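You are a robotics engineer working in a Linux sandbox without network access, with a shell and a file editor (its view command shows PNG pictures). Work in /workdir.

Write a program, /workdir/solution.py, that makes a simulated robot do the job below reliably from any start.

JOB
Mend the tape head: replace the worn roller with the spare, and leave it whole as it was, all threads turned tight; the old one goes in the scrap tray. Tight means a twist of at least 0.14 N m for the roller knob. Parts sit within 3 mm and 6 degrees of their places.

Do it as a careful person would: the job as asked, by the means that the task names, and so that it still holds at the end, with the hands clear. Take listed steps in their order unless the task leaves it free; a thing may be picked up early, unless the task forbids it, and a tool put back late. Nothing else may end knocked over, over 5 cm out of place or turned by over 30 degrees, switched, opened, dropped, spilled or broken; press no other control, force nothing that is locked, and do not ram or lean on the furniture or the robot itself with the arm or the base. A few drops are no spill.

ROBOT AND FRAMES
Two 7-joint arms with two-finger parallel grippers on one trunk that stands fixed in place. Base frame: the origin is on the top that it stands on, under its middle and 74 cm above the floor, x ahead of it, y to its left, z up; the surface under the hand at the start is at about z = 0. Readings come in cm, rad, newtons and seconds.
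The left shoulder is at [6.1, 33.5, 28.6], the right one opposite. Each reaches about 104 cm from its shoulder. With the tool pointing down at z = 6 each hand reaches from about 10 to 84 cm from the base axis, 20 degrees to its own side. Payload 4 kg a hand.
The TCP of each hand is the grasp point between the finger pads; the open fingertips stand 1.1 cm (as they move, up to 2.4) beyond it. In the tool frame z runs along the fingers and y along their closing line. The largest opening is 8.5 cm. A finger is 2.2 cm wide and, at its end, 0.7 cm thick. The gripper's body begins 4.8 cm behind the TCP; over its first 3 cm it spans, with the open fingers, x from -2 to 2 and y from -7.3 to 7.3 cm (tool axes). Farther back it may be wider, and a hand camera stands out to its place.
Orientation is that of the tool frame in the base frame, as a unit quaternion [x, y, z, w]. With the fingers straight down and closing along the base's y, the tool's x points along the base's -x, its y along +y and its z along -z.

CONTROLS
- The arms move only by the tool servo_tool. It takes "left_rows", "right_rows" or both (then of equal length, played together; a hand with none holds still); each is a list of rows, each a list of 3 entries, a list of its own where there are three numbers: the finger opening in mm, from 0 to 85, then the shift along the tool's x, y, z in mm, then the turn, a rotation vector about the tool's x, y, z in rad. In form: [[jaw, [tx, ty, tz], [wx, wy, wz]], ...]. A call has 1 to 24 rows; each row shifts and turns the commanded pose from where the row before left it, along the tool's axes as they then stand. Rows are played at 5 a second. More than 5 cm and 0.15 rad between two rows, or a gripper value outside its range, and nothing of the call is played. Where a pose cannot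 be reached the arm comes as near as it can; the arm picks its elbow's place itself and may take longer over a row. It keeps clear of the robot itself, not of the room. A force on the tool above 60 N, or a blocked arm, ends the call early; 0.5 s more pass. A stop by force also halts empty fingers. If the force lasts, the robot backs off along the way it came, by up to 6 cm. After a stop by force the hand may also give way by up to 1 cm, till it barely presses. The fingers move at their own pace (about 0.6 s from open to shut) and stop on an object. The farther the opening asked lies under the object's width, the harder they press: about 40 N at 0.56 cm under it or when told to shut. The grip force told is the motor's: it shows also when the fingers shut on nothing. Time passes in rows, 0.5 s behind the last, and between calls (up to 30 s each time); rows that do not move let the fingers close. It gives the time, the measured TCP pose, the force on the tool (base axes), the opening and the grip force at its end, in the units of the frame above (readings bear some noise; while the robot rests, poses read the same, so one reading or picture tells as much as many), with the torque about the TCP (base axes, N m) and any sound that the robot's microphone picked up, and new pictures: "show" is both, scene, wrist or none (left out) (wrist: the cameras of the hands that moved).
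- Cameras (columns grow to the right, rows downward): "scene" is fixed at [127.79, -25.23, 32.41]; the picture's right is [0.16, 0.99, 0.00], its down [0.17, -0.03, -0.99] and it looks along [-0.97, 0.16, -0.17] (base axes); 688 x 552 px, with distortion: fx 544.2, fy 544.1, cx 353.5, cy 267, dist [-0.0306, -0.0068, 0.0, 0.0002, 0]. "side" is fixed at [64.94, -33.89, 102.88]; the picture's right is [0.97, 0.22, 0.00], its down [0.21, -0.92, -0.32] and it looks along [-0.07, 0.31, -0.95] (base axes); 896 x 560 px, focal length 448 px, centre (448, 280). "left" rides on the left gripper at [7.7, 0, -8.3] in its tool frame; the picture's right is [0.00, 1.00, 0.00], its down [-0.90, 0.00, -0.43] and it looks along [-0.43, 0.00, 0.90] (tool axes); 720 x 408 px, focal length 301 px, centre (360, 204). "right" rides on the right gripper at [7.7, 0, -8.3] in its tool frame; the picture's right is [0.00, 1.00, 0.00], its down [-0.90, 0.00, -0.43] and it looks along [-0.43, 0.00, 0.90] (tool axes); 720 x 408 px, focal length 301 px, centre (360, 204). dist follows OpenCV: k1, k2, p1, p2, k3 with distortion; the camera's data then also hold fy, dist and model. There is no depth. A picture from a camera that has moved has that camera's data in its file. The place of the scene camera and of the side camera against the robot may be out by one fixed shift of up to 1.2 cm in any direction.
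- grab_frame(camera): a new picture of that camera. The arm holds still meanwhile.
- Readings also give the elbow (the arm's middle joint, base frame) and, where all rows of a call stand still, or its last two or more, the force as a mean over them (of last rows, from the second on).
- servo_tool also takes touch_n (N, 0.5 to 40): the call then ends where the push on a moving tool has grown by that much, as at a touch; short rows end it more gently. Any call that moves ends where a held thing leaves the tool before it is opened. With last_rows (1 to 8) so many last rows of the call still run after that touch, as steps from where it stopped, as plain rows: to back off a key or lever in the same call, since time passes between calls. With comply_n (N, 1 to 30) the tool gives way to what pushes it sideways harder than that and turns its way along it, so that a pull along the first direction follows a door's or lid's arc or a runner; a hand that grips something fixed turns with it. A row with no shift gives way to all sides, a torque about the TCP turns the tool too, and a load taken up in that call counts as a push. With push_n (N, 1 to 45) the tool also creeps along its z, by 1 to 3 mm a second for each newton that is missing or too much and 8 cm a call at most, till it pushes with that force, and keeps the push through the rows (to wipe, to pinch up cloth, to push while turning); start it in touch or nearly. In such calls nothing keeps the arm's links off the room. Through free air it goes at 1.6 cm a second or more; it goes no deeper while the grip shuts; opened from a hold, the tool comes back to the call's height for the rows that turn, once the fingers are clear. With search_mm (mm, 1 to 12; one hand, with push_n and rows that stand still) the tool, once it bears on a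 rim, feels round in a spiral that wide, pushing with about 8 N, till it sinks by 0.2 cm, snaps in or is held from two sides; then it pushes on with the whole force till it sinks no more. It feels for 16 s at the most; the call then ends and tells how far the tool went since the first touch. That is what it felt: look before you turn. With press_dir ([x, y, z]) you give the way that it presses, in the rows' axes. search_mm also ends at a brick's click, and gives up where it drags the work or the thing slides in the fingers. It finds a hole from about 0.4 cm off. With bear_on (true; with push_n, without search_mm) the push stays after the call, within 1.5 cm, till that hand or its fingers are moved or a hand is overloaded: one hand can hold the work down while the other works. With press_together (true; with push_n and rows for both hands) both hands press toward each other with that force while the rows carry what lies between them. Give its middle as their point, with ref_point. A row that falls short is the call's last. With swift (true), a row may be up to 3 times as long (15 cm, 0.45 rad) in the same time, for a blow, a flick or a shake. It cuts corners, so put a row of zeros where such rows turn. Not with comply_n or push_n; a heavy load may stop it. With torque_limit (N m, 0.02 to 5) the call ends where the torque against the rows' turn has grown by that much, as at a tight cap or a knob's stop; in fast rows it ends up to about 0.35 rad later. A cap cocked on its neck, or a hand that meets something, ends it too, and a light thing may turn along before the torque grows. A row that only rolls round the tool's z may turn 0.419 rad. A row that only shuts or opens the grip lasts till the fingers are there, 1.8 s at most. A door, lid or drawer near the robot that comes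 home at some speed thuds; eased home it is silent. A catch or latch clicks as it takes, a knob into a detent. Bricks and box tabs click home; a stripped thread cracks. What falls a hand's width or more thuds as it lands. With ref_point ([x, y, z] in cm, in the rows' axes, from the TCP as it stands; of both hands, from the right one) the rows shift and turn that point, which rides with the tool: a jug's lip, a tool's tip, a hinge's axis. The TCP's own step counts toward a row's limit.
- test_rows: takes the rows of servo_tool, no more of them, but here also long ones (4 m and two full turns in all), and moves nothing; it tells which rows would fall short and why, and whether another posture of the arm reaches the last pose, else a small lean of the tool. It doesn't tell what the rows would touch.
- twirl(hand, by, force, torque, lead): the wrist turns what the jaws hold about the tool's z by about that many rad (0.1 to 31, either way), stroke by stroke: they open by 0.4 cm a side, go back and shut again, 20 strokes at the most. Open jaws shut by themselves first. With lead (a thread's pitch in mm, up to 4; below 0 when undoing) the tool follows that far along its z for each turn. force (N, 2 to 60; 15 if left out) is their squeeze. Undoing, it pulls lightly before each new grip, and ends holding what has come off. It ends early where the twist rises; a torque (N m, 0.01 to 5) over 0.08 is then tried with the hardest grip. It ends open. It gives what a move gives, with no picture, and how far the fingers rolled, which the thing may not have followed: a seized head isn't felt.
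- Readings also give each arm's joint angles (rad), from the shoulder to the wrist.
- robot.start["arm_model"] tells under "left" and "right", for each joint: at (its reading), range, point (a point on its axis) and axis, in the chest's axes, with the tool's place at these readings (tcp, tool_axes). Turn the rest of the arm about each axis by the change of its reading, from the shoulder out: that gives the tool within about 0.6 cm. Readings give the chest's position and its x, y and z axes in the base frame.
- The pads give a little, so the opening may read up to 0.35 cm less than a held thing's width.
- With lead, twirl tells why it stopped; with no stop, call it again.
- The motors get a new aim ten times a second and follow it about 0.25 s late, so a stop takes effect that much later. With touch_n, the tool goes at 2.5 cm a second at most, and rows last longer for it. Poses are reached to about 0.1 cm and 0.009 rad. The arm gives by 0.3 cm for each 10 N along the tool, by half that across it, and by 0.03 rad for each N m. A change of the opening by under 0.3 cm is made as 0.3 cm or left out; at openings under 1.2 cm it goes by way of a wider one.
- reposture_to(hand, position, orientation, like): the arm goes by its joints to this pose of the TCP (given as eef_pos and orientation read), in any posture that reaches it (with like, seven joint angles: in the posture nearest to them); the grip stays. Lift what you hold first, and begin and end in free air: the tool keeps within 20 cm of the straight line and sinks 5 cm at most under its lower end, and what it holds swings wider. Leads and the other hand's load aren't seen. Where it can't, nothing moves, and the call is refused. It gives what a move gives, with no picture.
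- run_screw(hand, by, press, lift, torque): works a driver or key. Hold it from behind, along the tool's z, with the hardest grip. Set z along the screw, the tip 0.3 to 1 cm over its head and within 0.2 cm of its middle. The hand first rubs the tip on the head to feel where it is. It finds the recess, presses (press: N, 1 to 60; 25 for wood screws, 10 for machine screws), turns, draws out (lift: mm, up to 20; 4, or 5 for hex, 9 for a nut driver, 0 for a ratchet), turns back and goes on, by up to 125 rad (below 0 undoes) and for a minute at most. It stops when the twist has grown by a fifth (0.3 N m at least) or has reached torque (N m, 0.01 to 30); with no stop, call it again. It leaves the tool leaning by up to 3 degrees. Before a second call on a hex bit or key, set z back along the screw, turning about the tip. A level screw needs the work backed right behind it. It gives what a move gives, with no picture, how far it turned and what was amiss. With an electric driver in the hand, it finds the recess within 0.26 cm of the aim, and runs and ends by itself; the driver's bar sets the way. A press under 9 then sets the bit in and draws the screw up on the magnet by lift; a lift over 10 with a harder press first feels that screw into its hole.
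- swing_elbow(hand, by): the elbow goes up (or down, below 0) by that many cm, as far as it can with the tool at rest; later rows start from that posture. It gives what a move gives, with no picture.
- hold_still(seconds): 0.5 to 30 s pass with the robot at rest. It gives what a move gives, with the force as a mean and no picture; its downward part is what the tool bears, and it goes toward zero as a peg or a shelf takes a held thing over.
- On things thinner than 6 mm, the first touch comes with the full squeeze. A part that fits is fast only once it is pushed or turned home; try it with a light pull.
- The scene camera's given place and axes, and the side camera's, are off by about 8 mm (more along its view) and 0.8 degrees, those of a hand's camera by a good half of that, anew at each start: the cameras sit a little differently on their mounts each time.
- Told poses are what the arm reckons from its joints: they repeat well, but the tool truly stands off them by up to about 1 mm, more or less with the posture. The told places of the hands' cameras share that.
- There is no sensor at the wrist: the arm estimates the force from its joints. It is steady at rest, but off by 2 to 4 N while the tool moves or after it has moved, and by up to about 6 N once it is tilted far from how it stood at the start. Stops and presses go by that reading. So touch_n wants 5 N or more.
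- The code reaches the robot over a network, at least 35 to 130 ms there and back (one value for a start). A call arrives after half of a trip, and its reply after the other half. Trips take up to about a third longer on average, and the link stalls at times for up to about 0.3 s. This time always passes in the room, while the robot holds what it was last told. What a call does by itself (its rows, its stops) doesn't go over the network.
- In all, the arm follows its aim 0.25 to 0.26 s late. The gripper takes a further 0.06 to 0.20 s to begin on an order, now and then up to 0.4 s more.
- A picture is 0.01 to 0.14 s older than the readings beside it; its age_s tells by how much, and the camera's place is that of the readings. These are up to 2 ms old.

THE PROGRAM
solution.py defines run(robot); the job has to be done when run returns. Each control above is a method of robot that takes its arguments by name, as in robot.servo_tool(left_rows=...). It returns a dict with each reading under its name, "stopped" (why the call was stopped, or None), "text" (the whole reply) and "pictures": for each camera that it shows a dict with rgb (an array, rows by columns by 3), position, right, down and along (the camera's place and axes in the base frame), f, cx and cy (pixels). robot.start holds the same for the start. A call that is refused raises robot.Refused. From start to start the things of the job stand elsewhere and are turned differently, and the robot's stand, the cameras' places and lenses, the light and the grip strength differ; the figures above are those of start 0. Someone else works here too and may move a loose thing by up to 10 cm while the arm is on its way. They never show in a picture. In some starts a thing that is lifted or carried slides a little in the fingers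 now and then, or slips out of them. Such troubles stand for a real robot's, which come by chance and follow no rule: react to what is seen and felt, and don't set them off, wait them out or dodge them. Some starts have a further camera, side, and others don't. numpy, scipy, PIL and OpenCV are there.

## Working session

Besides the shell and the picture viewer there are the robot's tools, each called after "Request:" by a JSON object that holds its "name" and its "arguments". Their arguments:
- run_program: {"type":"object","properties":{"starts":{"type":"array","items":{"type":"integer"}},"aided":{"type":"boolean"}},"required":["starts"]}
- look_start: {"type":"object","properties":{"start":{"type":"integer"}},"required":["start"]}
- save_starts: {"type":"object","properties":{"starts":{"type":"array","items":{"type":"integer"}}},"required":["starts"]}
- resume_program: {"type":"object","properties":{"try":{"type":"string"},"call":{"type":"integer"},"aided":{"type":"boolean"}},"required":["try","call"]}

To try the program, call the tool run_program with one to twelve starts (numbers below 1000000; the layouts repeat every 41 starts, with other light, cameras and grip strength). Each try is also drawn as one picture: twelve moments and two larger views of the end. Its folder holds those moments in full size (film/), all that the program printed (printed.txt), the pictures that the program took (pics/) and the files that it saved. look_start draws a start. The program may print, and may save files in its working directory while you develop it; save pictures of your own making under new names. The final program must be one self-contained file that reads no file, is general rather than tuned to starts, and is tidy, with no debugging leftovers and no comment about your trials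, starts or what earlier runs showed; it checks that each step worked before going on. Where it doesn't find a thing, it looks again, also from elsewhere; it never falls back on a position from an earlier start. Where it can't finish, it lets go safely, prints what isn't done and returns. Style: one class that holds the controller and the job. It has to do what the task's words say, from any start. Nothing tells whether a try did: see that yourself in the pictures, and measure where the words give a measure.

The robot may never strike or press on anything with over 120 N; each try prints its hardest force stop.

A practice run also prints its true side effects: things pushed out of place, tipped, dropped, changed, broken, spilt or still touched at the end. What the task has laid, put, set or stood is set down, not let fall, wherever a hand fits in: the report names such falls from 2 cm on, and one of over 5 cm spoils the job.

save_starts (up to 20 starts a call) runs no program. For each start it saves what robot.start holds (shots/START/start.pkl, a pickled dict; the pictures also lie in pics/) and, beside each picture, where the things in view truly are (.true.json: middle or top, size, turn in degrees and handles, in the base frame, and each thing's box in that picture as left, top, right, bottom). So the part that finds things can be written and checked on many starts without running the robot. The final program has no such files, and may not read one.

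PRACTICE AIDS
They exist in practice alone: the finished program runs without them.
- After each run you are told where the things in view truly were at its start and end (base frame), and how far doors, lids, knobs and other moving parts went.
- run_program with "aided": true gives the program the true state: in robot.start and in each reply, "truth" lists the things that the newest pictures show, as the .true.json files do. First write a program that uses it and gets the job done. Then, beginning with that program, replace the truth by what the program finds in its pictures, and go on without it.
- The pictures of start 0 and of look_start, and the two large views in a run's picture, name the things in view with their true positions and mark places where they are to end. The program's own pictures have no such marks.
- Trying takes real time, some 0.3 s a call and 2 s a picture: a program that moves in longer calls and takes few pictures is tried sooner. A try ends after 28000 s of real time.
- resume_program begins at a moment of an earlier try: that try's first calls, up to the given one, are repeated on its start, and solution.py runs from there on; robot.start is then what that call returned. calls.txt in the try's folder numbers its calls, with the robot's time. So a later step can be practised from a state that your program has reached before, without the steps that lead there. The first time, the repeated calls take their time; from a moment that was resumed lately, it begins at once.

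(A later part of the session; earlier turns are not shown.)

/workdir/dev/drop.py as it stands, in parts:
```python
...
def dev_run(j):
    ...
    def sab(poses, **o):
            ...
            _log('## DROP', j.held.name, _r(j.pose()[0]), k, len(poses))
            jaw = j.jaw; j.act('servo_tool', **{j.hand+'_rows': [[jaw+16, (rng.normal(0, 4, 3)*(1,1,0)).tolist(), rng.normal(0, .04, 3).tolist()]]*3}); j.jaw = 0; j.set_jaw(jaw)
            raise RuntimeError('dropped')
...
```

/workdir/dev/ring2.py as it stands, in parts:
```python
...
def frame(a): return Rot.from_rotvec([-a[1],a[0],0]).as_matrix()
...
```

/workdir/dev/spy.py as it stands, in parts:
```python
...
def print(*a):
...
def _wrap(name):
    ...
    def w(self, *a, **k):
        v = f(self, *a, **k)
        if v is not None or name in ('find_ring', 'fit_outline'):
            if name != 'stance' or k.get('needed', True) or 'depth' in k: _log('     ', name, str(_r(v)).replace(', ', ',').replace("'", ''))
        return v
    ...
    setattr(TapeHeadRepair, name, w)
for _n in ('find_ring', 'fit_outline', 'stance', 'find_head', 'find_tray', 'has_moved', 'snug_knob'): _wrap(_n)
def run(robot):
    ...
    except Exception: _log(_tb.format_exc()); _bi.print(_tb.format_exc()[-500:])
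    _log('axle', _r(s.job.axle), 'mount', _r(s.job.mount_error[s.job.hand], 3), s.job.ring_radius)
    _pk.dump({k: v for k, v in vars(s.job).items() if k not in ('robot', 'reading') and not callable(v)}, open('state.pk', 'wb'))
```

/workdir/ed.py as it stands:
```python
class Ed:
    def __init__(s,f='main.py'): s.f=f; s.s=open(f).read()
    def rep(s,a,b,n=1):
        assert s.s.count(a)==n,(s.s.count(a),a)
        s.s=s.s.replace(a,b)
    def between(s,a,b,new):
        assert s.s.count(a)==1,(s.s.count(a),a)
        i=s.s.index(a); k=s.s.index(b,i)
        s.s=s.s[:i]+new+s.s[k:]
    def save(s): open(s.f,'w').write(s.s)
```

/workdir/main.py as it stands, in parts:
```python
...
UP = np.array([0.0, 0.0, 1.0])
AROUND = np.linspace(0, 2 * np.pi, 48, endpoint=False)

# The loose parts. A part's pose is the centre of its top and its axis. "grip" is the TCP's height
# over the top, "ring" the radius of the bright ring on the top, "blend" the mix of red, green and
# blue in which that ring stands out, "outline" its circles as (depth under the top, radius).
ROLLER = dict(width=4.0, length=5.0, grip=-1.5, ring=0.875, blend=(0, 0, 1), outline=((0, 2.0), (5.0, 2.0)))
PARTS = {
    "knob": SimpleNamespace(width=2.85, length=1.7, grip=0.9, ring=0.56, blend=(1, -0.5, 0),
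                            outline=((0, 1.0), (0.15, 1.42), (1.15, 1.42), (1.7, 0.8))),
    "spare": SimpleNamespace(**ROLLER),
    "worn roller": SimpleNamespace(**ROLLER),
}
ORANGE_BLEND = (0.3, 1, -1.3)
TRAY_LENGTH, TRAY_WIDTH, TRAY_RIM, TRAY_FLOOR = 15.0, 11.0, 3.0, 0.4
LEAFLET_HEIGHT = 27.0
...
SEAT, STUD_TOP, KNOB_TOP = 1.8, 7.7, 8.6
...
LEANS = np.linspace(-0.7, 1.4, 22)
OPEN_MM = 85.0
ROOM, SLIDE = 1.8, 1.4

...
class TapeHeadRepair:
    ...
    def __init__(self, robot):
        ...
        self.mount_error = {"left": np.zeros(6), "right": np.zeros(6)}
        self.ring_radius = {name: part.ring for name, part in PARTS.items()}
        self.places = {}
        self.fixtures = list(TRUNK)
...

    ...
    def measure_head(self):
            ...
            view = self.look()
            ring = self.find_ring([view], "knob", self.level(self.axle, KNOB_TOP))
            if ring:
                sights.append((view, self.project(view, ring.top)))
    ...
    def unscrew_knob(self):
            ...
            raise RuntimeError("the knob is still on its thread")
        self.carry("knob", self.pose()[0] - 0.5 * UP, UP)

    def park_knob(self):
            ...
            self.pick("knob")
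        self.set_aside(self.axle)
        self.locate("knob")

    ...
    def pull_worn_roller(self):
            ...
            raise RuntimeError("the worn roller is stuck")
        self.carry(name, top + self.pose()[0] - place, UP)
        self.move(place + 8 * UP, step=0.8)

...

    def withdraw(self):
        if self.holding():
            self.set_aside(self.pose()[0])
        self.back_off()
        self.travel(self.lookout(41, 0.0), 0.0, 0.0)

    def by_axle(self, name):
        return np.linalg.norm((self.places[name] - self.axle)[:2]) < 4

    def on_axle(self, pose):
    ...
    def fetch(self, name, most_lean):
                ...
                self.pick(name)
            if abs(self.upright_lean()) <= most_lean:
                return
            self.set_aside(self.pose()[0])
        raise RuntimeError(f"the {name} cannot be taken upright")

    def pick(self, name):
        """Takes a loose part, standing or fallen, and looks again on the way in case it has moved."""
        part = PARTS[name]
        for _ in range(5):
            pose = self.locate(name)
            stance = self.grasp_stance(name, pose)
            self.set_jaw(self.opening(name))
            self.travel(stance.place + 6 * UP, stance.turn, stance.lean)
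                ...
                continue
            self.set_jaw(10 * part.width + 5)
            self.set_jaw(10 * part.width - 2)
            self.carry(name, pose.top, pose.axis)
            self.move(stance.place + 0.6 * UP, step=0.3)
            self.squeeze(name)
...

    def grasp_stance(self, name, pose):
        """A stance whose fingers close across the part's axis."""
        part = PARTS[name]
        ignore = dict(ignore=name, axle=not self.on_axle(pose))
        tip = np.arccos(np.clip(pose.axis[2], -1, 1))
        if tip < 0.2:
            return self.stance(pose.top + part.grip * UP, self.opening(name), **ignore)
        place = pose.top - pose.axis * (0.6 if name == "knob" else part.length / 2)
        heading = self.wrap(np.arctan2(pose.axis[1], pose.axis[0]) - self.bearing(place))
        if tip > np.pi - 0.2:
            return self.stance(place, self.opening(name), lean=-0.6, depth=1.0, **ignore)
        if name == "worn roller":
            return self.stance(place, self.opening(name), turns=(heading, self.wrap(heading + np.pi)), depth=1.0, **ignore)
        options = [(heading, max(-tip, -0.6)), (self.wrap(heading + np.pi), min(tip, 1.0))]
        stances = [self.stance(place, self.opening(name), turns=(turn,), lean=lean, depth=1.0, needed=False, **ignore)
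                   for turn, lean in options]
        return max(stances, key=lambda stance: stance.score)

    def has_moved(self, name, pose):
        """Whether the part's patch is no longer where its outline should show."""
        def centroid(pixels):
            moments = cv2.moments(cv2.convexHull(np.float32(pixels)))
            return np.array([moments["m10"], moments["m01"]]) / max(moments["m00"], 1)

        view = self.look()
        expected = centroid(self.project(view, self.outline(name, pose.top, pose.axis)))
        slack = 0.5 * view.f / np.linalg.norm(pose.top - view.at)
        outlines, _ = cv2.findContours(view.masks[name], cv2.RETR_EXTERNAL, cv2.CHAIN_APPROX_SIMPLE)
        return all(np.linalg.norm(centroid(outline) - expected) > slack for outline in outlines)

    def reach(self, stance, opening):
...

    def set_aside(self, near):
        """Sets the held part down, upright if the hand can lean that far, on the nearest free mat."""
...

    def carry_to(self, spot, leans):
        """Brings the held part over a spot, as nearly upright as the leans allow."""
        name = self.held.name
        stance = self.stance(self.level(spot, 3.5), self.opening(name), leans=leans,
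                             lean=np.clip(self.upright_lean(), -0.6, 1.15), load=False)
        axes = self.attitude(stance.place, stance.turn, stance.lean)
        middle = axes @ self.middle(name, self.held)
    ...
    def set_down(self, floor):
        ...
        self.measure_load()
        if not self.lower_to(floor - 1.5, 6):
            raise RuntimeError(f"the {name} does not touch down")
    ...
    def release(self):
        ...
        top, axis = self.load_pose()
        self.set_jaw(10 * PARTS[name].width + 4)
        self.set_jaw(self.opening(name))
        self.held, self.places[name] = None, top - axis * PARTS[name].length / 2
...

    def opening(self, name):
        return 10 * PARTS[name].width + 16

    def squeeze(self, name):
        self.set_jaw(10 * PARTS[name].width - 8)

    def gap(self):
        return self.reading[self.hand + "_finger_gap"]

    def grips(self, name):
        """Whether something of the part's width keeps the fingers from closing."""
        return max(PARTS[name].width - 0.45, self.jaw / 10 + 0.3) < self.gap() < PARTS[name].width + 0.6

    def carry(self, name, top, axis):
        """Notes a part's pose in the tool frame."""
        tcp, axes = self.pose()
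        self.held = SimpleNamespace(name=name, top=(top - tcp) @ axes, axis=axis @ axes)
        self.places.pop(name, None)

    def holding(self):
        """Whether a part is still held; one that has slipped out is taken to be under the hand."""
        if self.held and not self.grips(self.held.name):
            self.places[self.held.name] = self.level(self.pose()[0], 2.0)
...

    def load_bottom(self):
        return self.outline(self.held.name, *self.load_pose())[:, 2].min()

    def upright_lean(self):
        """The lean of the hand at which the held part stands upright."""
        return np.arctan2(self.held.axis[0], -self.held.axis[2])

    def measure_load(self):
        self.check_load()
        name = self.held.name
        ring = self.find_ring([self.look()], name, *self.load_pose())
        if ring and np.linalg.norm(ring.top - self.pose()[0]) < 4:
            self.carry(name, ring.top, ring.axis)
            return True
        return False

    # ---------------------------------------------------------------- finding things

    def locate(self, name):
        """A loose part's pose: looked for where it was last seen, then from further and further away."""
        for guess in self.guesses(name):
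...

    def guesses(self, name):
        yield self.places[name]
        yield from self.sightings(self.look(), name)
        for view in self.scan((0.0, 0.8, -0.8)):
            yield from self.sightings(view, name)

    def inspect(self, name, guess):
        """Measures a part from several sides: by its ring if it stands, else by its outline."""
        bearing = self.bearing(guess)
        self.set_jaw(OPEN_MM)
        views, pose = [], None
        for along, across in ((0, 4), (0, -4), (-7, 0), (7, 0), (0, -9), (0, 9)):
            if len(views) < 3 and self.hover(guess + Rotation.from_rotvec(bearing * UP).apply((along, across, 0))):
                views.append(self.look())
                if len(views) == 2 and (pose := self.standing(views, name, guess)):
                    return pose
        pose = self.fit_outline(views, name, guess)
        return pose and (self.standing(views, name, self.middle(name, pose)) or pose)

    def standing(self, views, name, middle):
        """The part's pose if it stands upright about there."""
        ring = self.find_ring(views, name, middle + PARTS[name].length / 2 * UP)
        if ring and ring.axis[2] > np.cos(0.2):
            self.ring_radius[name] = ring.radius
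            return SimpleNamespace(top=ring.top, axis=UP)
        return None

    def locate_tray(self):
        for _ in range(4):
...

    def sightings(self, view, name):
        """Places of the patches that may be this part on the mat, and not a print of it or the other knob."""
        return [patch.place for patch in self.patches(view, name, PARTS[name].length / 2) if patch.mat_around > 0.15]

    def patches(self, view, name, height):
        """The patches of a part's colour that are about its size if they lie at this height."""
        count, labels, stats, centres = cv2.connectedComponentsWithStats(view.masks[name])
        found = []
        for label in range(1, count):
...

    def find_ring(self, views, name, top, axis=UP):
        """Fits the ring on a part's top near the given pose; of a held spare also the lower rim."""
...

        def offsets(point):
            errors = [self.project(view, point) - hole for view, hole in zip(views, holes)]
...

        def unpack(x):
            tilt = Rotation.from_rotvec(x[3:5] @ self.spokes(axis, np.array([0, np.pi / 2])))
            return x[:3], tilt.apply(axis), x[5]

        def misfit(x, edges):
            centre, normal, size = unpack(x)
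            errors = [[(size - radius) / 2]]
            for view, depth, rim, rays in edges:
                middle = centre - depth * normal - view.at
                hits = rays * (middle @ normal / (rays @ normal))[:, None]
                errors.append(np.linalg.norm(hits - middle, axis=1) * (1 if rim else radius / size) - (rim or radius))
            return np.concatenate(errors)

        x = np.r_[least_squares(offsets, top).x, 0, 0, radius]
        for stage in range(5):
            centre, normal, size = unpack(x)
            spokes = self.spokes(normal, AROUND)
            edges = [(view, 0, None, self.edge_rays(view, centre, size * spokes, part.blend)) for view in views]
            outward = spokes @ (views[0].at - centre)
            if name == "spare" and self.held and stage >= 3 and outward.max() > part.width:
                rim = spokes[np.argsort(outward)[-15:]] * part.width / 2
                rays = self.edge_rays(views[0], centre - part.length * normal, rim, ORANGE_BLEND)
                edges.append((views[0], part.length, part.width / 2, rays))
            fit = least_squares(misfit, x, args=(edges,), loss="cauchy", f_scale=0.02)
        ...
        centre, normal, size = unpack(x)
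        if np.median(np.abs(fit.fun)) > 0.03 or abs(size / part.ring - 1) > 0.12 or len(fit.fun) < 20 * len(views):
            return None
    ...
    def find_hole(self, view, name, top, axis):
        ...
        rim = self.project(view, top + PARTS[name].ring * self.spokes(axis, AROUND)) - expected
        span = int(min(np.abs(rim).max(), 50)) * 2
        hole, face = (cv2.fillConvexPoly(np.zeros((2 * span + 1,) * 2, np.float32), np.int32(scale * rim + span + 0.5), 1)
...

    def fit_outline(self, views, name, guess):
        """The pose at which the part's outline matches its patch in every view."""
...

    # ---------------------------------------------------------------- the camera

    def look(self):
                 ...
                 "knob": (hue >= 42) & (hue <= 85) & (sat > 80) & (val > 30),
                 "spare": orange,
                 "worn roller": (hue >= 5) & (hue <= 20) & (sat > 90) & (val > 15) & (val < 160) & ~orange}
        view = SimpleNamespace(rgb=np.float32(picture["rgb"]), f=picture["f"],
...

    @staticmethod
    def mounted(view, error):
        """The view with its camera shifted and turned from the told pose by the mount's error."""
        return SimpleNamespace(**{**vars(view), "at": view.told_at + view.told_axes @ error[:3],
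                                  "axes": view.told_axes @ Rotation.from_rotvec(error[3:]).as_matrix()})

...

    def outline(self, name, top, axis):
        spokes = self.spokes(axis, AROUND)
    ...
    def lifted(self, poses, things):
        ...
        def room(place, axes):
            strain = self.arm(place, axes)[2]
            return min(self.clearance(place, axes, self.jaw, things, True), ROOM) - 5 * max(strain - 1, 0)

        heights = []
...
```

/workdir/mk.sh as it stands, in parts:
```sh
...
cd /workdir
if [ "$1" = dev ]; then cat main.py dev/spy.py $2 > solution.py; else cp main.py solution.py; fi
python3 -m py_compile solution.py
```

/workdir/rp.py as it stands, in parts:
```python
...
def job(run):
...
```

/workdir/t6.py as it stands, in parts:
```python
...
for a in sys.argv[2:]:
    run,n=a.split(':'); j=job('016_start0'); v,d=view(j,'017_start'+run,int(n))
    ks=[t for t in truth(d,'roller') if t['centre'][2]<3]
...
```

View /workdir/v/a.png

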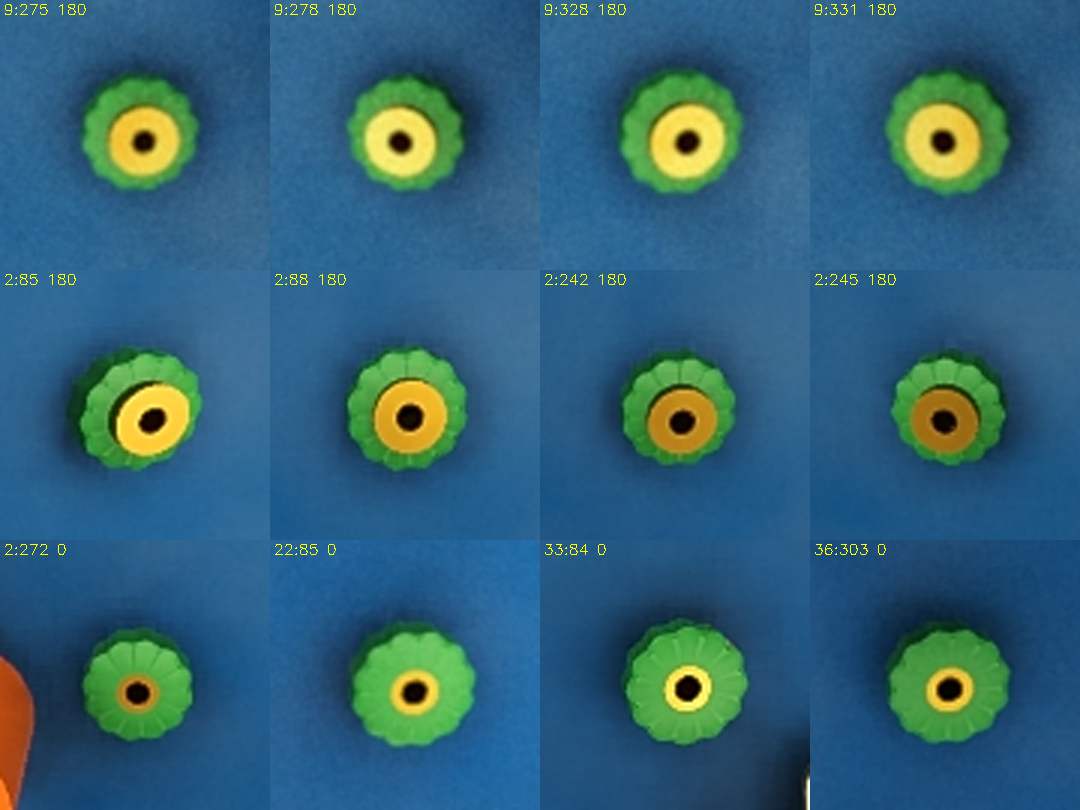

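```bash
cd /workdir && cp main.py dev/main_v2.py && cat > e1.py <<'EOF'
from ed import Ed
e=Ed()
e.between('# The loose parts. A part', 'ORANGE_BLEND =', '''# The loose parts. A part's pose is the centre of its top and its axis. "grip" is the TCP's height
# over the top, "rings" the radii of the bright rings on its top and, if that differs, its foot,
# "blend" the mix of red, green and blue in which they stand out, and "outline" the circles of its
# coloured body as (depth under the top, radius).
ROLLER = dict(width=4.0, length=5.0, grip=-1.5, rings=(0.872,), blend=(0, 0, 1), outline=((0, 2.0), (5.0, 2.0)))
PARTS = {
    "knob": SimpleNamespace(width=2.85, length=1.7, grip=0.9, rings=(0.555, 0.86), blend=(1, -0.5, 0),
                            outline=((0, 1.1), (0.12, 1.43), (1.03, 1.43), (1.15, 1.1))),
    "spare": SimpleNamespace(**ROLLER),
    "worn roller": SimpleNamespace(**ROLLER),
}
''')
e.rep('''        self.ring_radius = {name: part.ring for name, part in PARTS.items()}
''','''        self.span = {name: part.width for name, part in PARTS.items()}
''')
e.rep('''            ring = self.find_ring([view], "knob", self.level(self.axle, KNOB_TOP))
''','''            ring = self.find_ring([view], "knob", self.level(self.axle, KNOB_TOP))
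''')
e.rep('''        self.carry("knob", self.pose()[0] - 0.5 * UP, UP)
''','''        self.carry("knob", SimpleNamespace(top=self.pose()[0] - 0.5 * UP, axis=UP))
''')
e.rep('''        self.carry(name, top + self.pose()[0] - place, UP)
''','''        self.carry(name, SimpleNamespace(top=top + self.pose()[0] - place, axis=UP))
''')
e.between('    def withdraw(self):','    def by_axle','''    def withdraw(self):
        """Leaves the hand empty and clear of the work."""
        if self.holding() and not self.attempt(self.set_aside, tries=3) and self.holding():
            self.lower_to(-4.0, 6)
            self.release()
        self.back_off()
        self.travel(self.lookout(41, 0.0), 0.0, 0.0)

''')
e.rep('''        self.set_aside(self.axle)
''','''        self.set_aside()
''')
e.rep('''            if abs(self.upright_lean()) <= most_lean:
                return
            self.set_aside(self.pose()[0])
''','''            if -self.held.axis[2] >= np.cos(most_lean):
                return
            self.set_aside()
''')
e.between('''        part = PARTS[name]
        for _ in range(5):
            pose = self.locate(name)''','''            self.set_jaw(self.opening(name))''','''        for _ in range(5):
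            pose = self.locate(name)
            stance, self.span[name] = self.grasp_stance(name, pose)
''')
e.rep('''            self.set_jaw(10 * part.width + 5)
            self.set_jaw(10 * part.width - 2)
            self.carry(name, pose.top, pose.axis)
''','''            self.set_jaw(10 * self.span[name] + 5)
            self.set_jaw(10 * self.span[name] - 2)
            self.carry(name, pose)
''')
e.between('    def grasp_stance(','    def has_moved(','''    def grasp_stance(self, name, pose):
        """The best stance at a part, and the span gripped. A fallen part is taken so that a lean can right it."""
        part = PARTS[name]
        place = pose.top - pose.axis * part.outline[-1][0] / 2
        tip = np.arccos(np.clip(pose.axis[2], -1, 1))
        heading = np.arctan2(pose.axis[1], pose.axis[0]) - self.bearing(place)
        ahead, left, back, right = self.wrap(heading + AROUND[::12])
        # A grasp is (turns, lean, depth, span, what speaks against it).
        if tip < 0.2:
            place = pose.top + part.grip * UP
            grasps = [(TURNS, 0.0, 0.0, part.width, 0), (TURNS, 0.0, 1.3, part.width, 1.5)]
        elif tip > np.pi - 0.2:
            grasps = [(TURNS, -0.6, 1.0, part.width, 0)]
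        elif name == "knob":
            grasps = [((ahead,), max(-tip, -0.6), 1.0, part.width, 0), ((back,), min(tip, 1.0), 1.0, part.width, 0)]
        else:
            leans = (-0.6, 1.0) if name == "spare" else (0.0,)
            grasps = [((ahead, back), lean, 1.0, part.width, 0) for lean in leans]
            grasps.append(((left, right), 0.0, 1.0, part.length, 1.5))
        options = []
        for turns, lean, depth, span, against in grasps:
            stance = self.stance(place, 10 * span + PLAY_MM, turns, lean=lean, depth=depth, ignore=name,
                                 axle=not self.on_axle(pose), needed=False)
            if stance.room > -0.6:
                options.append((stance.score - against, stance, span))
        if not options:
            raise RuntimeError(f"the hand cannot get to the {name}")
        return max(options, key=lambda option: option[0])[1:]

''')
e.rep('OPEN_MM = 85.0\n','OPEN_MM, PLAY_MM = 85.0, 16.0\n')
e.between('    def set_aside(','    def carry_to(','''    def set_aside(self):
        """Sets the held part down on open mat nearby, upright if the hand can lean that far."""
        self.check_load()
        lean = self.upright_lean()
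        cells = CELLS[::2, ::2][cv2.distanceTransform(self.mat, cv2.DIST_L2, 5)[::2, ::2] > 6]
        things = self.obstacles()
        room = (np.linalg.norm(cells[:, None] - things[:, :2], axis=2) - things[:, 2]).min(1)
        reach = np.linalg.norm(cells - self.shoulder()[:2], axis=1)
        cost = np.linalg.norm(cells - self.pose()[0][:2], axis=1) + 3 * np.maximum(12 - room, 0)
        usable = (room > 6) & (reach > 34) & (reach < 65)
        for spot in self.level(cells[usable][np.argsort(cost[usable])], 0):
            if self.stance(spot + 3.5 * UP, leans=(lean,), lean=lean, load=False, needed=False).score > 0.9:
                self.carry_to(spot, (lean,))
                return self.set_down(0.0)
        raise RuntimeError("there is no free place on the mat")

''')
e.rep('''        stance = self.stance(self.level(spot, 3.5), self.opening(name), leans=leans,
                             lean=np.clip(self.upright_lean(), -0.6, 1.15), load=False)
''','''        stance = self.stance(self.level(spot, 3.5), self.opening(name), leans=leans, lean=self.upright_lean(), load=False)
''')
e.rep('self.lower_to(floor - 1.5, 6)','self.lower_to(floor - 4.0, 6)')
e.rep('''        self.set_jaw(10 * PARTS[name].width + 4)
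''','''        self.set_jaw(10 * self.span[name] + 4)
''')
e.between('    def opening(self, name):','    def holding(','''    def opening(self, name):
        return 10 * self.span[name] + PLAY_MM

    def squeeze(self, name):
        self.set_jaw(10 * self.span[name] - 8)

    def gap(self):
        return self.reading[self.hand + "_finger_gap"]

    def grips(self, name):
        """Whether something of the part's size keeps the fingers from closing."""
        return max(self.span[name] - 0.45, self.jaw / 10 + 0.3) < self.gap() < self.span[name] + 0.6

    def carry(self, name, pose):
        """Notes a part's pose in the tool frame. A roller's top is the end that is easier to turn up."""
        tcp, axes = self.pose()
        if name != "knob" and pose.axis @ axes @ (0.27, 0, -0.96) < 0:
            pose = self.turned_over(pose, PARTS[name].length)
        self.held = SimpleNamespace(name=name, top=(pose.top - tcp) @ axes, axis=pose.axis @ axes)
        self.places.pop(name, None)

''')
e.between('    def load_bottom(self):','    # ---------------------------------------------------------------- finding things','''    def load_bottom(self):
        part, (top, axis) = PARTS[self.held.name], self.load_pose()
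        foot = top - part.length * axis + part.rings[-1] * self.spokes(axis, AROUND)
        return np.vstack([self.outline(self.held.name, top, axis), foot])[:, 2].min()

    def upright_lean(self):
        """The lean of the hand, of those that it can take, at which the held part is nearest to upright."""
        x, y, z = self.held.axis
        return np.clip(np.arctan2(x, -z), -0.6, 1.15) if abs(y) < 0.7 else 0.0

    def measure_load(self):
        self.check_load()
        name, (top, axis) = self.held.name, self.load_pose()
        pose = self.find_end([self.look()], name, top - axis * PARTS[name].length / 2, axis)
        if pose and np.linalg.norm(self.middle(name, pose) - self.pose()[0]) < 4.5:
            self.carry(name, pose)
            return True
        return False

''')
e.rep('''                if len(views) == 2 and (pose := self.standing(views, name, guess)):''','''                if len(views) == 2 and (pose := self.find_end(views, name, guess)):''')
e.between('''        return pose and (self.standing(''','    def locate_tray','''        return pose and (self.find_end(views, name, self.middle(name, pose)) or pose)

''')
e.between('    def find_ring(','''        def offsets(point):''','''    def find_end(self, views, name, middle, axis=UP):
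        """A part's pose from the ring on the end that faces the camera. Unless held, it has to stand on end."""
        part = PARTS[name]
        facing = np.copysign(1, (views[0].at - middle) @ axis) * axis
        for end in range(len(part.rings)):
            ring = self.find_ring(views, name, middle + part.length / 2 * facing, facing, end)
            if ring and (self.held or ring.axis[2] > np.cos(0.2)):
                pose = ring if self.held else SimpleNamespace(top=ring.top, axis=UP)
                return self.turned_over(pose, part.length) if end else pose
        return None

    def find_ring(self, views, name, top, axis=UP, end=0):
        """Fits the ring on an end of a part near the given pose; of a held spare also the far rim."""
        part, radius = PARTS[name], PARTS[name].rings[end]
        holes = [self.find_hole(view, name, top, radius * self.spokes(axis, AROUND)) for view in views]
        if any(hole is None for hole in holes):
            return None

''')
e.between('''        if np.median(np.abs(fit.fun)) > 0.03 or abs(size''','''        span = int(min(''','''        sight = views[0].at - centre
        sound = np.median(np.abs(fit.fun)) < 0.03 and len(fit.fun) >= 20 * len(views)
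        if sound and abs(size / radius - 1) < 0.12 and normal @ sight > 0.25 * np.linalg.norm(sight):
            return SimpleNamespace(top=centre, axis=normal)
        return None

    def find_hole(self, view, name, centre, spokes):
        """The pixel near a ring's centre round which the part's colour leaves a hole of the ring's shape."""
        expected = self.project(view, centre)
        rim = self.project(view, centre + spokes) - expected
''')
e.between('''        def unpack(x):
            axis = Rotation.from_euler("ZY"''','    # ---------------------------------------------------------------- the camera','''        def unpack(x):
            axis = Rotation.from_euler("ZY", x[3:]).apply(UP)
            return x[:3] + axis * depth / 2, axis

        def misfit(x):
            points = self.outline(name, *unpack(x))
            errors = [(self.project(view, points) @ directions).max(0) - extent for view, extent, _ in extents]
            return np.r_[np.ravel(errors), [30 * min(points[:, 2].min(), 0)] * 8]

        def hub_shows(pose):
            hub = pose.top - 1.45 * pose.axis + 0.6 * self.spokes(pose.axis, AROUND)
            return sum(2 * self.sample(view, "brass", hub).sum() + self.sample(view, name, hub).sum() for view in views)

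        middle = np.mean([place for *_, place in extents], 0)
        fit = min((least_squares(misfit, np.r_[middle, heading, tip], loss="soft_l1", max_nfev=30)
                   for heading in AROUND[:24:6] for tip in (0.3, 1.5)), key=lambda fit: fit.cost)
        if np.median(np.abs(fit.fun[:-8])) > 2.5:
            return None
        top, axis = unpack(fit.x)
        pose = SimpleNamespace(top=top, axis=axis)
        return max(pose, self.turned_over(pose, depth), key=hub_shows if name == "knob" else lambda way: way.axis[2])

''')
e.rep('''        part = PARTS[name]
        directions = np.stack(''','''        depth = PARTS[name].outline[-1][0]
        directions = np.stack(''')
e.rep('''                 "spare": orange,
''','''                 "brass": (hue >= 10) & (hue <= 35) & (sat > 90) & (val > 40),
                 "spare": orange,
''')
e.rep('''    def outline(self, name, top, axis):''','''    @staticmethod
    def turned_over(pose, length):
        return SimpleNamespace(top=pose.top - length * pose.axis, axis=-pose.axis)

    def outline(self, name, top, axis):''')
e.rep('''            strain = self.arm(place, axes)[2]
            return min(self.clearance(place, axes, self.jaw, things, True), ROOM) - 5 * max(strain - 1, 0)
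''','''            return min(self.clearance(place, axes, self.jaw, things, True), ROOM)
''')
e.save()
e=Ed('dev/spy.py')
e.rep(", s.job.ring_radius)",")")
e.rep("('find_ring', 'fit_outline', 'stance', 'find_head', 'find_tray', 'has_moved', 'snug_knob')","('find_end', 'fit_outline', 'stance', 'grasp_stance', 'find_head', 'find_tray', 'has_moved', 'snug_knob')")
e.rep("name in ('find_ring', 'fit_outline')","name in ('find_end', 'fit_outline')")
e.rep("or 'depth' in k:","or ('depth' in k and 'ignore' not in k):")
e.save()
e=Ed('dev/drop.py')
e.rep("rng.normal(0, .04, 3).tolist()","np.clip(rng.normal(0, .04, 3), -.07, .07).tolist()")
e.save()
EOF
python3 e1.py && python3 -m py_compile main.py && python3 -m pyflakes main.py; cat > t7.py <<'EOF'
"""offline: inspect() groups of a run vs truth"""
import sys,re,glob; from rp import *
for run in sorted(glob.glob('runs/'+sys.argv[1]+'*')):
    run=run[5:]; j=job(run); groups=[]; last=-9
    for l in open(f'runs/{run}/log.txt'):
        m=re.match(r'(\d+) (\S*inspect>look) ',l)
        if m:
            if not groups or groups[-1][2] or len(groups[-1][1])==3: groups.append([m[2],[],False])
            groups[-1][1].append(int(m[1]))
        elif groups and re.match(r'\s+(fit_outline|find_ring \{|find_end \{)',l): groups[-1][2]=True
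    seen=set()
    for st,ns,_ in groups:
        name={'park':'knob','scra':'worn roller','fit_s':'spare','fit_k':'knob'}[st[:5] if st[:3]=='fit' else st[:4]]
        if len(ns)<2: continue
        vs=[view(j,run,n) for n in ns]; d=vs[0][1]; views=[v for v,_ in vs]
        ts=truth(d,{'knob':'roller','spare':'spare','worn roller':'worn'}[name])
        if name=='knob': ts=[t for t in ts if t['centre'][2]<5]
        if not ts: continue
        t=ts[0]; c=np.array(t['centre'])
        if (name,tuple(c)) in seen: continue
        seen.add((name,tuple(c))); j.held=None; j.places={}
        guess=j.level(c+(0.5,-0.4,0),PARTS[name].length/2) if c[2]<3.5 else c
        p=j.find_end(views[:2],name,guess); how='end'
        if not p:
            p=j.fit_outline(views,name,guess); how='outline'
            p=p and (j.find_end(views,name,j.middle(name,p)) or p)
        if t['tilt']==0 and how=='end' and p.axis[2]>0 and np.linalg.norm(j.middle(name,p)-c)<0.25: continue
        print(run,ns,name[:5],c,t['tilt'],t['yaw'],'|',how,p and (np.round(j.middle(name,p)-c,2),np.round(p.axis,2)))
EOF
python3 t7.py 017
```

```text
no state Ran out of input
017_start1 [155, 158, 161] spare [  8.5 -12.4   2. ] 90 7.0 | outline None
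no state Ran out of input
no state Ran out of input
017_start19 [87, 90, 93] knob [11.8  8.   1.5] 90 102.0 | outline (array([-0.21, -0.18, -0.07]), array([0.98, 0.2 , 0.  ]))
017_start19 [132, 135, 138] worn  [10.  -5.6  2. ] 90 -111.0 | outline None
no state Ran out of input
017_start2 [85, 88, 91] knob [ 53.  -23.4   0.9] 180 110.0 | end (array([-0.07,  0.  ,  0.07]), array([-0., -0., -1.]))
017_start2 [114, 117, 120] worn  [ 26.1 -34.9   2.5] 180 -72.0 | outline (array([-0.52, -0.49, -0.34]), array([0.65, 0.76, 0.07]))
017_start2 [161, 164] worn  [ 22.2 -14.8   2.9] 180 -18.0 | end (array([-0.07, -0.07, -0.01]), array([0., 0., 1.]))
017_start2 [194, 197, 200] spare [ 77.7 -18.9   2.5] 180 138.0 | end (array([-0.08,  0.03,  0.09]), array([0., 0., 1.]))
017_start2 [236, 239] spare [ 46.5 -14.    4.3] 180 152.0 | end (array([-0.05, -0.02,  0.06]), array([0., 0., 1.]))
no state Ran out of input
017_start22 [112, 115, 118] worn  [ 42.2 -18.1   2. ] 90 22.0 | outline None
017_start22 [167, 170, 173] worn  [ 35.4 -12.3   2.4] 90 -105.0 | outline (array([-0.06, -0.11, -0.22]), array([-0.94,  0.32,  0.08]))
no state Ran out of input
017_start33 [145, 148, 151] worn  [21.1 20.8  2. ] 90 34.0 | outline None
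no state Ran out of input
017_start36 [332, 335, 338] knob [22.2 14.   1.5] 90 45.0 | outline (array([-0.12, -0.02,  0.02]), array([-0.72,  0.69,  0.07]))
no state Ran out of input
017_start9 [83, 86, 89] knob [74.9 15.9  0.9] 180 167.0 | end (array([ 0.1 , -0.08, -0.09]), array([-0., -0., -1.]))
017_start9 [328, 331, 334] knob [73.5 16.6  0.9] 180 171.0 | end (array([ 0.14, -0.04,  0.08]), array([-0., -0., -1.]))
python3.13: No module named pyflakes
```

```bash
cd /workdir && cat > t8.py <<'EOF'
"""crops round a part with mask outline: t8.py out name run:n ..."""
import sys; from rp import *
ims=[]; name=sys.argv[2]
for a in sys.argv[3:]:
    run,n=a.split(':'); j=job('016_start0'); v,d=view(j,run.replace('/','_start'),int(n))
    ks=[t for t in truth(d,{'knob':'roller','spare':'spare','worn roller':'worn'}[name]) if name!='knob' or t['centre'][2]<3]
    c=np.clip(np.int32(j.project(v,np.array(ks[0]['centre']))),0,(719,407))
    im=np.uint8(255*(v.rgb/255)**0.7).copy()
    cs,_=cv2.findContours(v.masks[name],cv2.RETR_LIST,cv2.CHAIN_APPROX_NONE); cv2.drawContours(im,cs,-1,(255,0,255),1)
    im=np.pad(im,((80,80),(80,80),(0,0)))[c[1]:c[1]+160,c[0]:c[0]+160,::-1]
    im=cv2.resize(im,None,fx=1.5,fy=1.5,interpolation=cv2.INTER_CUBIC); cv2.putText(im,a+' %s'%ks[0]['tilt'],(3,14),0,0.5,(0,255,255),1); ims.append(im)
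while len(ims)%6: ims.append(0*ims[0])
cv2.imwrite(sys.argv[1],np.vstack([np.hstack(ims[i:i+6]) for i in range(0,len(ims),6)]))
EOF
python3 t8.py v/a.png "worn roller" 017/19:132 017/19:135 017/19:138 017/2:114 017/2:117 017/2:120 017/22:112 017/22:115 017/22:118 017/33:145 017/33:148 017/33:151 017/22:167 017/22:170 017/22:173; python3 t8.py v/b.png spare 017/1:155 017/1:158 017/1:161
```

```text
(no output)
```

View /workdir/v/a.png

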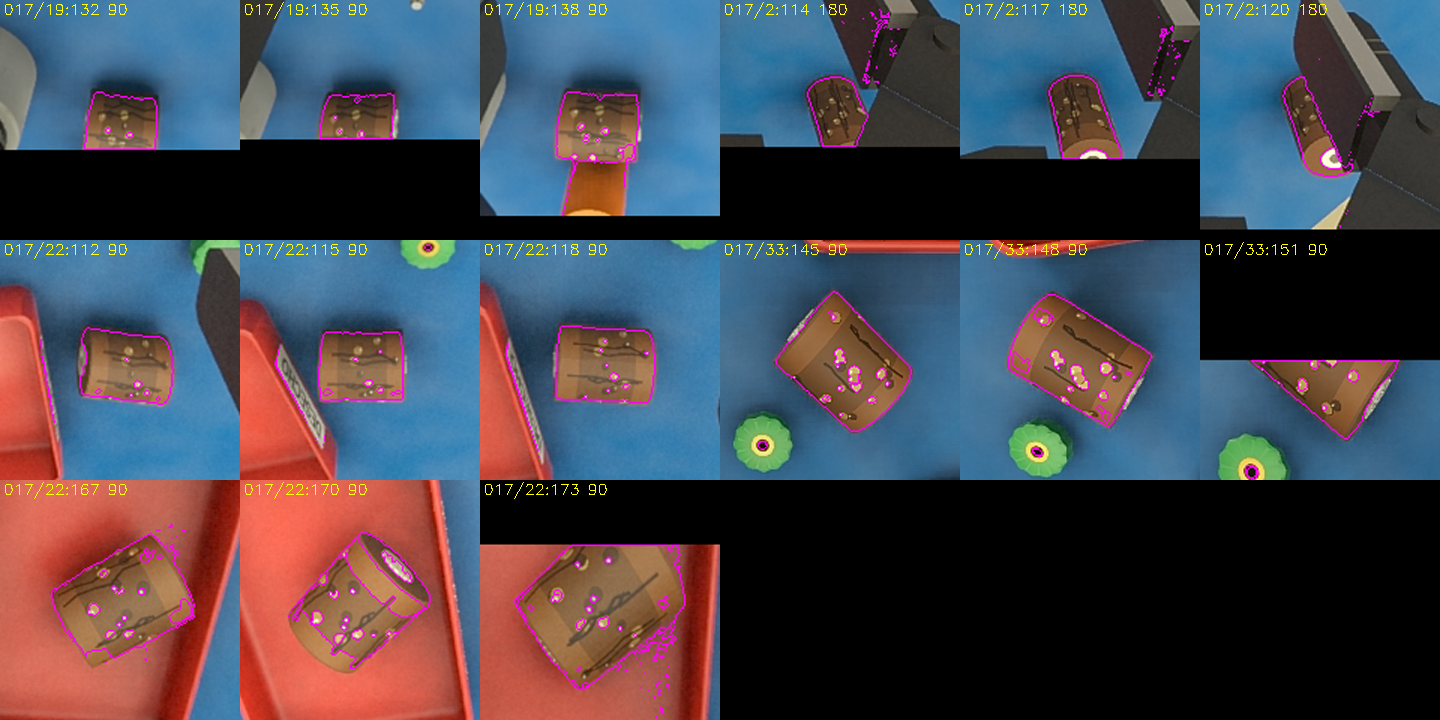

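View /workdir/v/b.png

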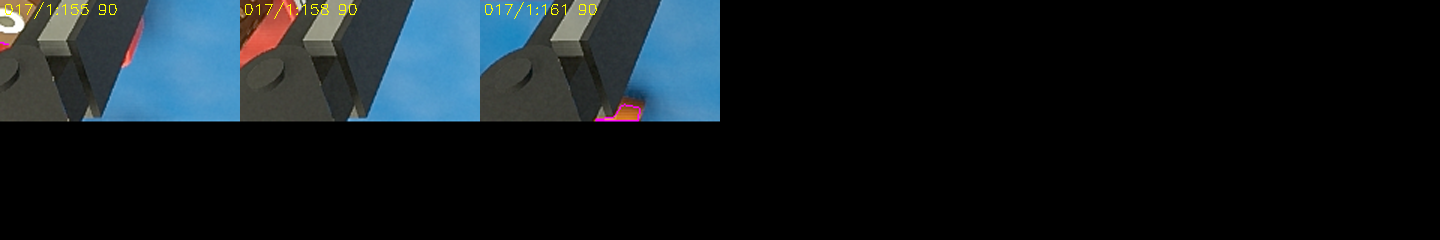

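```bash
cd /workdir && cat > t9.py <<'EOF'
from rp import *
import main
j=job('016_start0'); j.places={}
for run,ns in (('017_start22',(112,115,118)),('017_start33',(145,148))):
    vs=[view(j,run,n) for n in ns]; d=vs[0][1]; views=[v for v,_ in vs]
    t=truth(d,'worn')[0]; c=np.array(t['centre']); print(t)
    for v in views: print([np.round(p.place,1) for p in j.patches(v,'worn roller',2.5)])
    directions = np.stack([np.cos(AROUND[::3]), np.sin(AROUND[::3])])
    ext=[(v,(min(j.patches(v,'worn roller',2.5),key=lambda p:np.linalg.norm(p.place-c)).pixels@directions).max(0)) for v in views]
    def mis(x):
        a=np.array([np.cos(x[3]),np.sin(x[3]),0]); s=j.spokes(a,AROUND)
        pts=np.vstack([x[:3]+k*a*x[4]/2+x[5]*s for k in (1,-1)])
        return np.r_[np.ravel([(j.project(v,pts)@directions).max(0)-e for v,e in ext]),10*(x[2]-2)]
    f=min((least_squares(mis,np.r_[c,h,5,2],loss='soft_l1') for h in (0,.8,1.6,2.4)),key=lambda f:f.cost)
    print(np.round(f.x,2),np.median(np.abs(f.fun)))
    print(j.fit_outline(views,'worn roller',j.level(c,2.5)))
EOF
python3 t9.py
```

```text
{'name': 'worn roller', 'centre': [42.2, -18.1, 2.0], 'size': [4.0, 4.0, 5.0], 'yaw': 22.0, 'tilt': 90, 'foot_top_z': [-0.8, 4.8]}
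[array([ 42.4, -18.2,   2.5])]
[array([ 42.4, -18. ,   2.5])]
[array([ 42.4, -18.2,   2.5])]
[ 42.23 -18.13   2.29   1.96   4.58   1.84] 0.22901536635771436
None
{'name': 'worn roller', 'centre': [21.1, 20.8, 2.0], 'size': [4.0, 4.0, 5.0], 'yaw': 34.0, 'tilt': 90, 'foot_top_z': [-0.7, 4.7]}
[array([21.2, 20.7,  2.5])]
[array([21.2, 21. ,  2.5])]
[21.17 20.68  2.07  2.16  4.64  1.9 ] 0.23069359091095976
namespace(top=array([22.60808883, 18.47951425,  1.97974571]), axis=array([ 5.63370512e-01, -8.26204373e-01,  1.31717402e-08]))
```

```bash
cd /workdir && cat > e2.py <<'EOF'
from ed import Ed
e=Ed()
e.between('# The loose parts. A part', 'ORANGE_BLEND =', '''# The loose parts. A part's pose is the centre of its top and its axis. "grip" is the TCP's height
# over the top, "rings" the radii of the bright rings on its top and, if that differs, its foot, and
# "blend" the mix of red, green and blue in which they stand out. The coloured "body" reaches that
# far down and looks the same either way up; "outline" gives its circles as (depth, radius).
ROLLER = dict(width=4.0, length=5.0, grip=-1.5, rings=(0.872,), blend=(0, 0, 1),
              body=5.0, outline=((0.15, 1.97), (4.85, 1.97)))
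PARTS = {
    "knob": SimpleNamespace(width=2.85, length=1.7, grip=0.9, rings=(0.555, 0.86), blend=(1, -0.5, 0),
                            body=1.15, outline=((0, 1.1), (0.12, 1.43), (1.03, 1.43), (1.15, 1.1))),
    "spare": SimpleNamespace(**ROLLER),
    "worn roller": SimpleNamespace(**ROLLER),
}
''')
e.rep("part.outline[-1][0] / 2","part.body / 2")
e.between('    def guesses(self, name):','    def locate_tray','''    def guesses(self, name):
        yield self.places[name]
        self.hover(self.places[name], 2 * HOVER)
        yield from self.sightings(self.look(), name)
        for view in self.scan((0.0, 0.8, -0.8)):
            yield from self.sightings(view, name)

    def inspect(self, name, guess):
        """Measures a part from several sides: by its ring if it stands, else by its outline."""
        around = Rotation.from_rotvec(self.bearing(guess) * UP)
        self.set_jaw(OPEN_MM)
        views, patches, misses = [], [], 0
        for offset in ((0, 4, 0), (0, -4, 0), (-6, 0, 0), (5, 0, 0), (0, -9, 0), (0, 9, 0)):
            if len(views) < 3 and misses < 3 and self.hover(guess + around.apply(offset)):
                view = self.look()
                near = [patch for patch in self.patches(view, name, guess[2]) if np.linalg.norm(patch.place - guess) < 3]
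                if not near:
                    misses += 1
                    continue
                views.append(view)
                patches.append(max(near, key=lambda patch: len(patch.pixels)))
                if len(views) == 2 and (pose := self.find_end(views, name, guess)):
                    return pose
        pose = self.fit_outline(views, name, patches) if len(views) > 1 else None
        return pose and (self.find_end(views, name, self.middle(name, pose)) or pose)

''')
e.between('    def sightings(self','    def patches(self','''    def sightings(self, view, name):
        """Places of the patches that may be this part and not a print of it: on the mat, or near where it was."""
        found = [(np.linalg.norm(patch.place - self.places.get(name, np.inf)), patch)
                 for patch in self.patches(view, name, PARTS[name].length / 2)]
        return [patch.place for distance, patch in sorted(found, key=lambda pair: pair[0])
                if patch.mat_around > 0.15 or distance < 15]

''')
e.between('    def fit_outline(','''        def hub_shows''','''    def fit_outline(self, views, name, patches):
        """The pose, over the table, at which the part's outline matches its patch in every view."""
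        body = PARTS[name].body
        directions = np.stack([np.cos(AROUND[::3]), np.sin(AROUND[::3])])
        extents = [(patch.pixels @ directions).max(0) for patch in patches]

        def unpack(x):
            axis = Rotation.from_euler("ZY", x[3:]).apply(UP)
            return x[:3] + axis * body / 2, axis

        def misfit(x):
            points = self.outline(name, *unpack(x))
            errors = [(self.project(view, points) @ directions).max(0) for view in views] - np.array(extents)
            return np.r_[np.ravel(errors), [30 * min(points[:, 2].min(), 0)] * 8]

''')
e.rep("np.mean([place for *_, place in extents], 0)","np.mean([patch.place for patch in patches], 0)")
e.rep("np.median(np.abs(fit.fun[:-8])) > 2.5","np.median(np.abs(fit.fun[:-8])) > 3")
e.rep("self.turned_over(pose, depth), key","self.turned_over(pose, body), key")
e.save()
e=Ed('t7.py')
e.rep("""        p=j.find_end(views[:2],name,guess); how='end'
        if not p:
            p=j.fit_outline(views,name,guess); how='outline'""","""        ps=[[p for p in j.patches(v,name,guess[2]) if np.linalg.norm(p.place-guess)<3] for v in views]
        if not all(ps): print(run,ns,name,'missing',[len(p) for p in ps])
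        views=[v for v,p in zip(views,ps) if p]; ps=[max(p,key=lambda p:len(p.pixels)) for p in ps if p]
        if len(views)<2: continue
        p=j.find_end(views[:2],name,guess); how='end'
        if not p:
            p=j.fit_outline(views,name,ps); how='outline'""")
e.rep("if name=='knob': ts=[t for t in ts if t['centre'][2]<5]","if name=='knob': ts=sorted(ts,key=lambda t:np.linalg.norm((t['centre']-d['pose'][0])[:2]))")
e.save()
EOF
python3 e2.py && python3 t7.py 017 | grep -v 'no state'; python3 t7.py 016 | grep -v 'no state'; cat t4.py
```

```text
017_start1 [155, 158, 161] spare missing [0, 0, 0]
017_start19 [87, 90, 93] knob [11.8  8.   1.5] 90 102.0 | outline (array([-0.21, -0.18, -0.07]), array([0.98, 0.2 , 0.  ]))
017_start19 [132, 135, 138] worn  [10.  -5.6  2. ] 90 -111.0 | outline (array([-0.33, -0.52, -0.03]), array([-0.93,  0.37,  0.  ]))
017_start2 [85, 88, 91] knob [ 53.  -23.4   0.9] 180 110.0 | end (array([-0.07,  0.  ,  0.07]), array([-0., -0., -1.]))
017_start2 [114, 117, 120] worn  [ 26.1 -34.9   2.5] 180 -72.0 | outline (array([-0.64, -0.63, -0.53]), array([0.65, 0.76, 0.  ]))
017_start2 [161, 164] worn  [ 22.2 -14.8   2.9] 180 -18.0 | end (array([-0.07, -0.07, -0.01]), array([0., 0., 1.]))
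017_start2 [194, 197, 200] spare [ 77.7 -18.9   2.5] 180 138.0 | end (array([-0.08,  0.03,  0.09]), array([0., 0., 1.]))
017_start2 [236, 239] spare [ 46.5 -14.    4.3] 180 152.0 | end (array([-0.05, -0.02,  0.06]), array([0., 0., 1.]))
017_start22 [112, 115, 118] worn  [ 42.2 -18.1   2. ] 90 22.0 | outline (array([-0.22, -0.19, -0.02]), array([ 0.39, -0.92,  0.  ]))
017_start22 [167, 170, 173] worn  [ 35.4 -12.3   2.4] 90 -105.0 | outline (array([-0.04, -0.09, -0.04]), array([-0.92,  0.35,  0.18]))
017_start33 [145, 148, 151] worn  [21.1 20.8  2. ] 90 34.0 | outline (array([ 0.04, -0.17, -0.04]), array([ 0.56, -0.83,  0.  ]))
017_start36 [332, 335, 338] knob missing [1, 1, 0]
017_start36 [332, 335, 338] knob [22.2 14.   1.5] 90 45.0 | outline (array([-0.12, -0.02,  0.02]), array([-0.72,  0.69,  0.07]))
017_start9 [83, 86, 89] knob missing [1, 1, 0]
017_start9 [83, 86, 89] knob [74.9 15.9  0.9] 180 167.0 | end (array([ 0.1 , -0.08, -0.09]), array([-0., -0., -1.]))
017_start9 [328, 331, 334] knob [73.5 16.6  0.9] 180 171.0 | end (array([ 0.14, -0.04,  0.08]), array([-0., -0., -1.]))
016_start20 [117, 120] worn  [ 37.9 -10.9   2.9] 0 27.0 | end (array([ 0.22, -0.08,  0.1 ]), array([0., 0., 1.]))
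"""re-run find_ring on all in-hand frames vs truth"""
from rp import *
import glob,re,os,sys
rng=np.random.default_rng(0)
for run in sorted(os.listdir('runs')):
    if not run.startswith(sys.argv[1]): continue
    j=job(run); out=[]
    for f in sorted(glob.glob(f'runs/{run}/v*.pkl')):
        n=int(f[-7:-4]); d=pickle.load(open(f,'rb'))
        if 'measure_load' not in d['stack']: continue
        v,d=view(j,run,n); tcp,R=j.pose()
        c=[t for t in d['truth'] if 'centre' in t and np.linalg.norm(t['centre']-tcp)<3 and t['name'][:4] in('spar','worn','roll')]
        if not c: continue
        t=min(c,key=lambda t:np.linalg.norm(t['centre']-tcp)); name={'spar':'spare','worn':'worn roller','roll':'knob'}[t['name'][:4]]
        if 8<t['tilt']<172: continue
        top=np.array(t['centre'])+UP*PARTS[name].length/2; j.held=True
        r=j.find_ring([v],name,top+rng.normal(0,.3,3)+[0,0,rng.uniform(0,1.2)],UP)
        out.append(f"{n}{name[0]}:"+('None(%.1f)'%np.arccos(-R[2,2]) if r is None else '%.2f,%.2f,%.0f/%d'%(np.linalg.norm((r.top-top)[:2]),(r.top-top)[2],np.degrees(np.arccos(r.axis[2])),t['tilt']%180)))
    print(run,' '.join(out))
```

```bash
cd /workdir && cat > t4.py <<'EOF'
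"""re-run find_end on all in-hand frames vs truth"""
from rp import *
import glob,re,os,sys,collections
rng=np.random.default_rng(0); S=collections.defaultdict(list)
for run in sorted(os.listdir('runs')):
    if not run.startswith(sys.argv[1]): continue
    j=job(run); out=[]
    for f in sorted(glob.glob(f'runs/{run}/v*.pkl')):
        n=int(f[-7:-4]); d=pickle.load(open(f,'rb'))
        if 'measure_load' not in d['stack']: continue
        v,d=view(j,run,n); tcp,R=j.pose()
        c=[t for t in d['truth'] if 'centre' in t and np.linalg.norm(t['centre']-tcp)<3 and t['name'][:4] in('spar','worn','roll')]
        if not c: continue
        t=min(c,key=lambda t:np.linalg.norm(t['centre']-tcp)); name={'spar':'spare','worn':'worn roller','roll':'knob'}[t['name'][:4]]
        if 3<t['tilt']<177: continue
        mid=np.array(t['centre']); j.held=True
        r=j.find_end([v],name,mid+rng.normal(0,.3,3)+[0,0,rng.uniform(0,1.2)],UP)
        if r is None or r.axis[2]<0: print(run,n,name,'None' if r is None else 'flipped',np.arccos(-R[2,2]).round(2),t['tilt']); continue
        e=j.middle(name,r)-mid; x=j.level(R[:,0],0); x/=np.linalg.norm(x); y=np.cross(UP,x)
        S[name].append([e@x,e@y,e[2],np.degrees(r.axis@x),np.degrees(r.axis@y)])
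for k,v in S.items(): print(k,len(v),'mean',np.round(np.mean(v,0),2),'sd',np.round(np.std(v,0),2),'max',np.round(np.abs(v).max(0),2))
EOF
python3 t4.py 016; sed -i 's/centre - part.length \* normal, rim, ORANGE_BLEND)/centre - part.outline[-1][0] * normal, rim, ORANGE_BLEND)/; s/edges.append((views\[0\], part.length, part.width \/ 2, rays))/edges.append((views[0], part.outline[-1][0], part.width \/ 2, rays))/' main.py; python3 t4.py 016
```

```text
knob 64 mean [-0.05 -0.   -0.05 -0.25 -0.08] sd [0.12 0.09 0.09 0.6  0.64] max [0.34 0.17 0.26 1.47 1.58]
worn roller 24 mean [-0.11  0.   -0.    1.02  0.16] sd [0.15 0.09 0.08 0.8  0.69] max [0.28 0.21 0.15 2.73 1.6 ]
spare 41 mean [-0.01  0.03  0.07  0.65  0.03] sd [0.15 0.09 0.16 0.83 0.3 ] max [0.28 0.18 0.47 2.97 0.66]
knob 64 mean [-0.05 -0.   -0.05 -0.25 -0.08] sd [0.12 0.09 0.09 0.6  0.64] max [0.34 0.17 0.26 1.47 1.58]
worn roller 24 mean [-0.11  0.   -0.    1.02  0.16] sd [0.15 0.09 0.08 0.8  0.69] max [0.28 0.21 0.15 2.73 1.6 ]
spare 41 mean [0.08 0.03 0.15 0.59 0.  ] sd [0.17 0.09 0.18 0.83 0.31] max [0.38 0.18 0.56 2.92 0.66]
```

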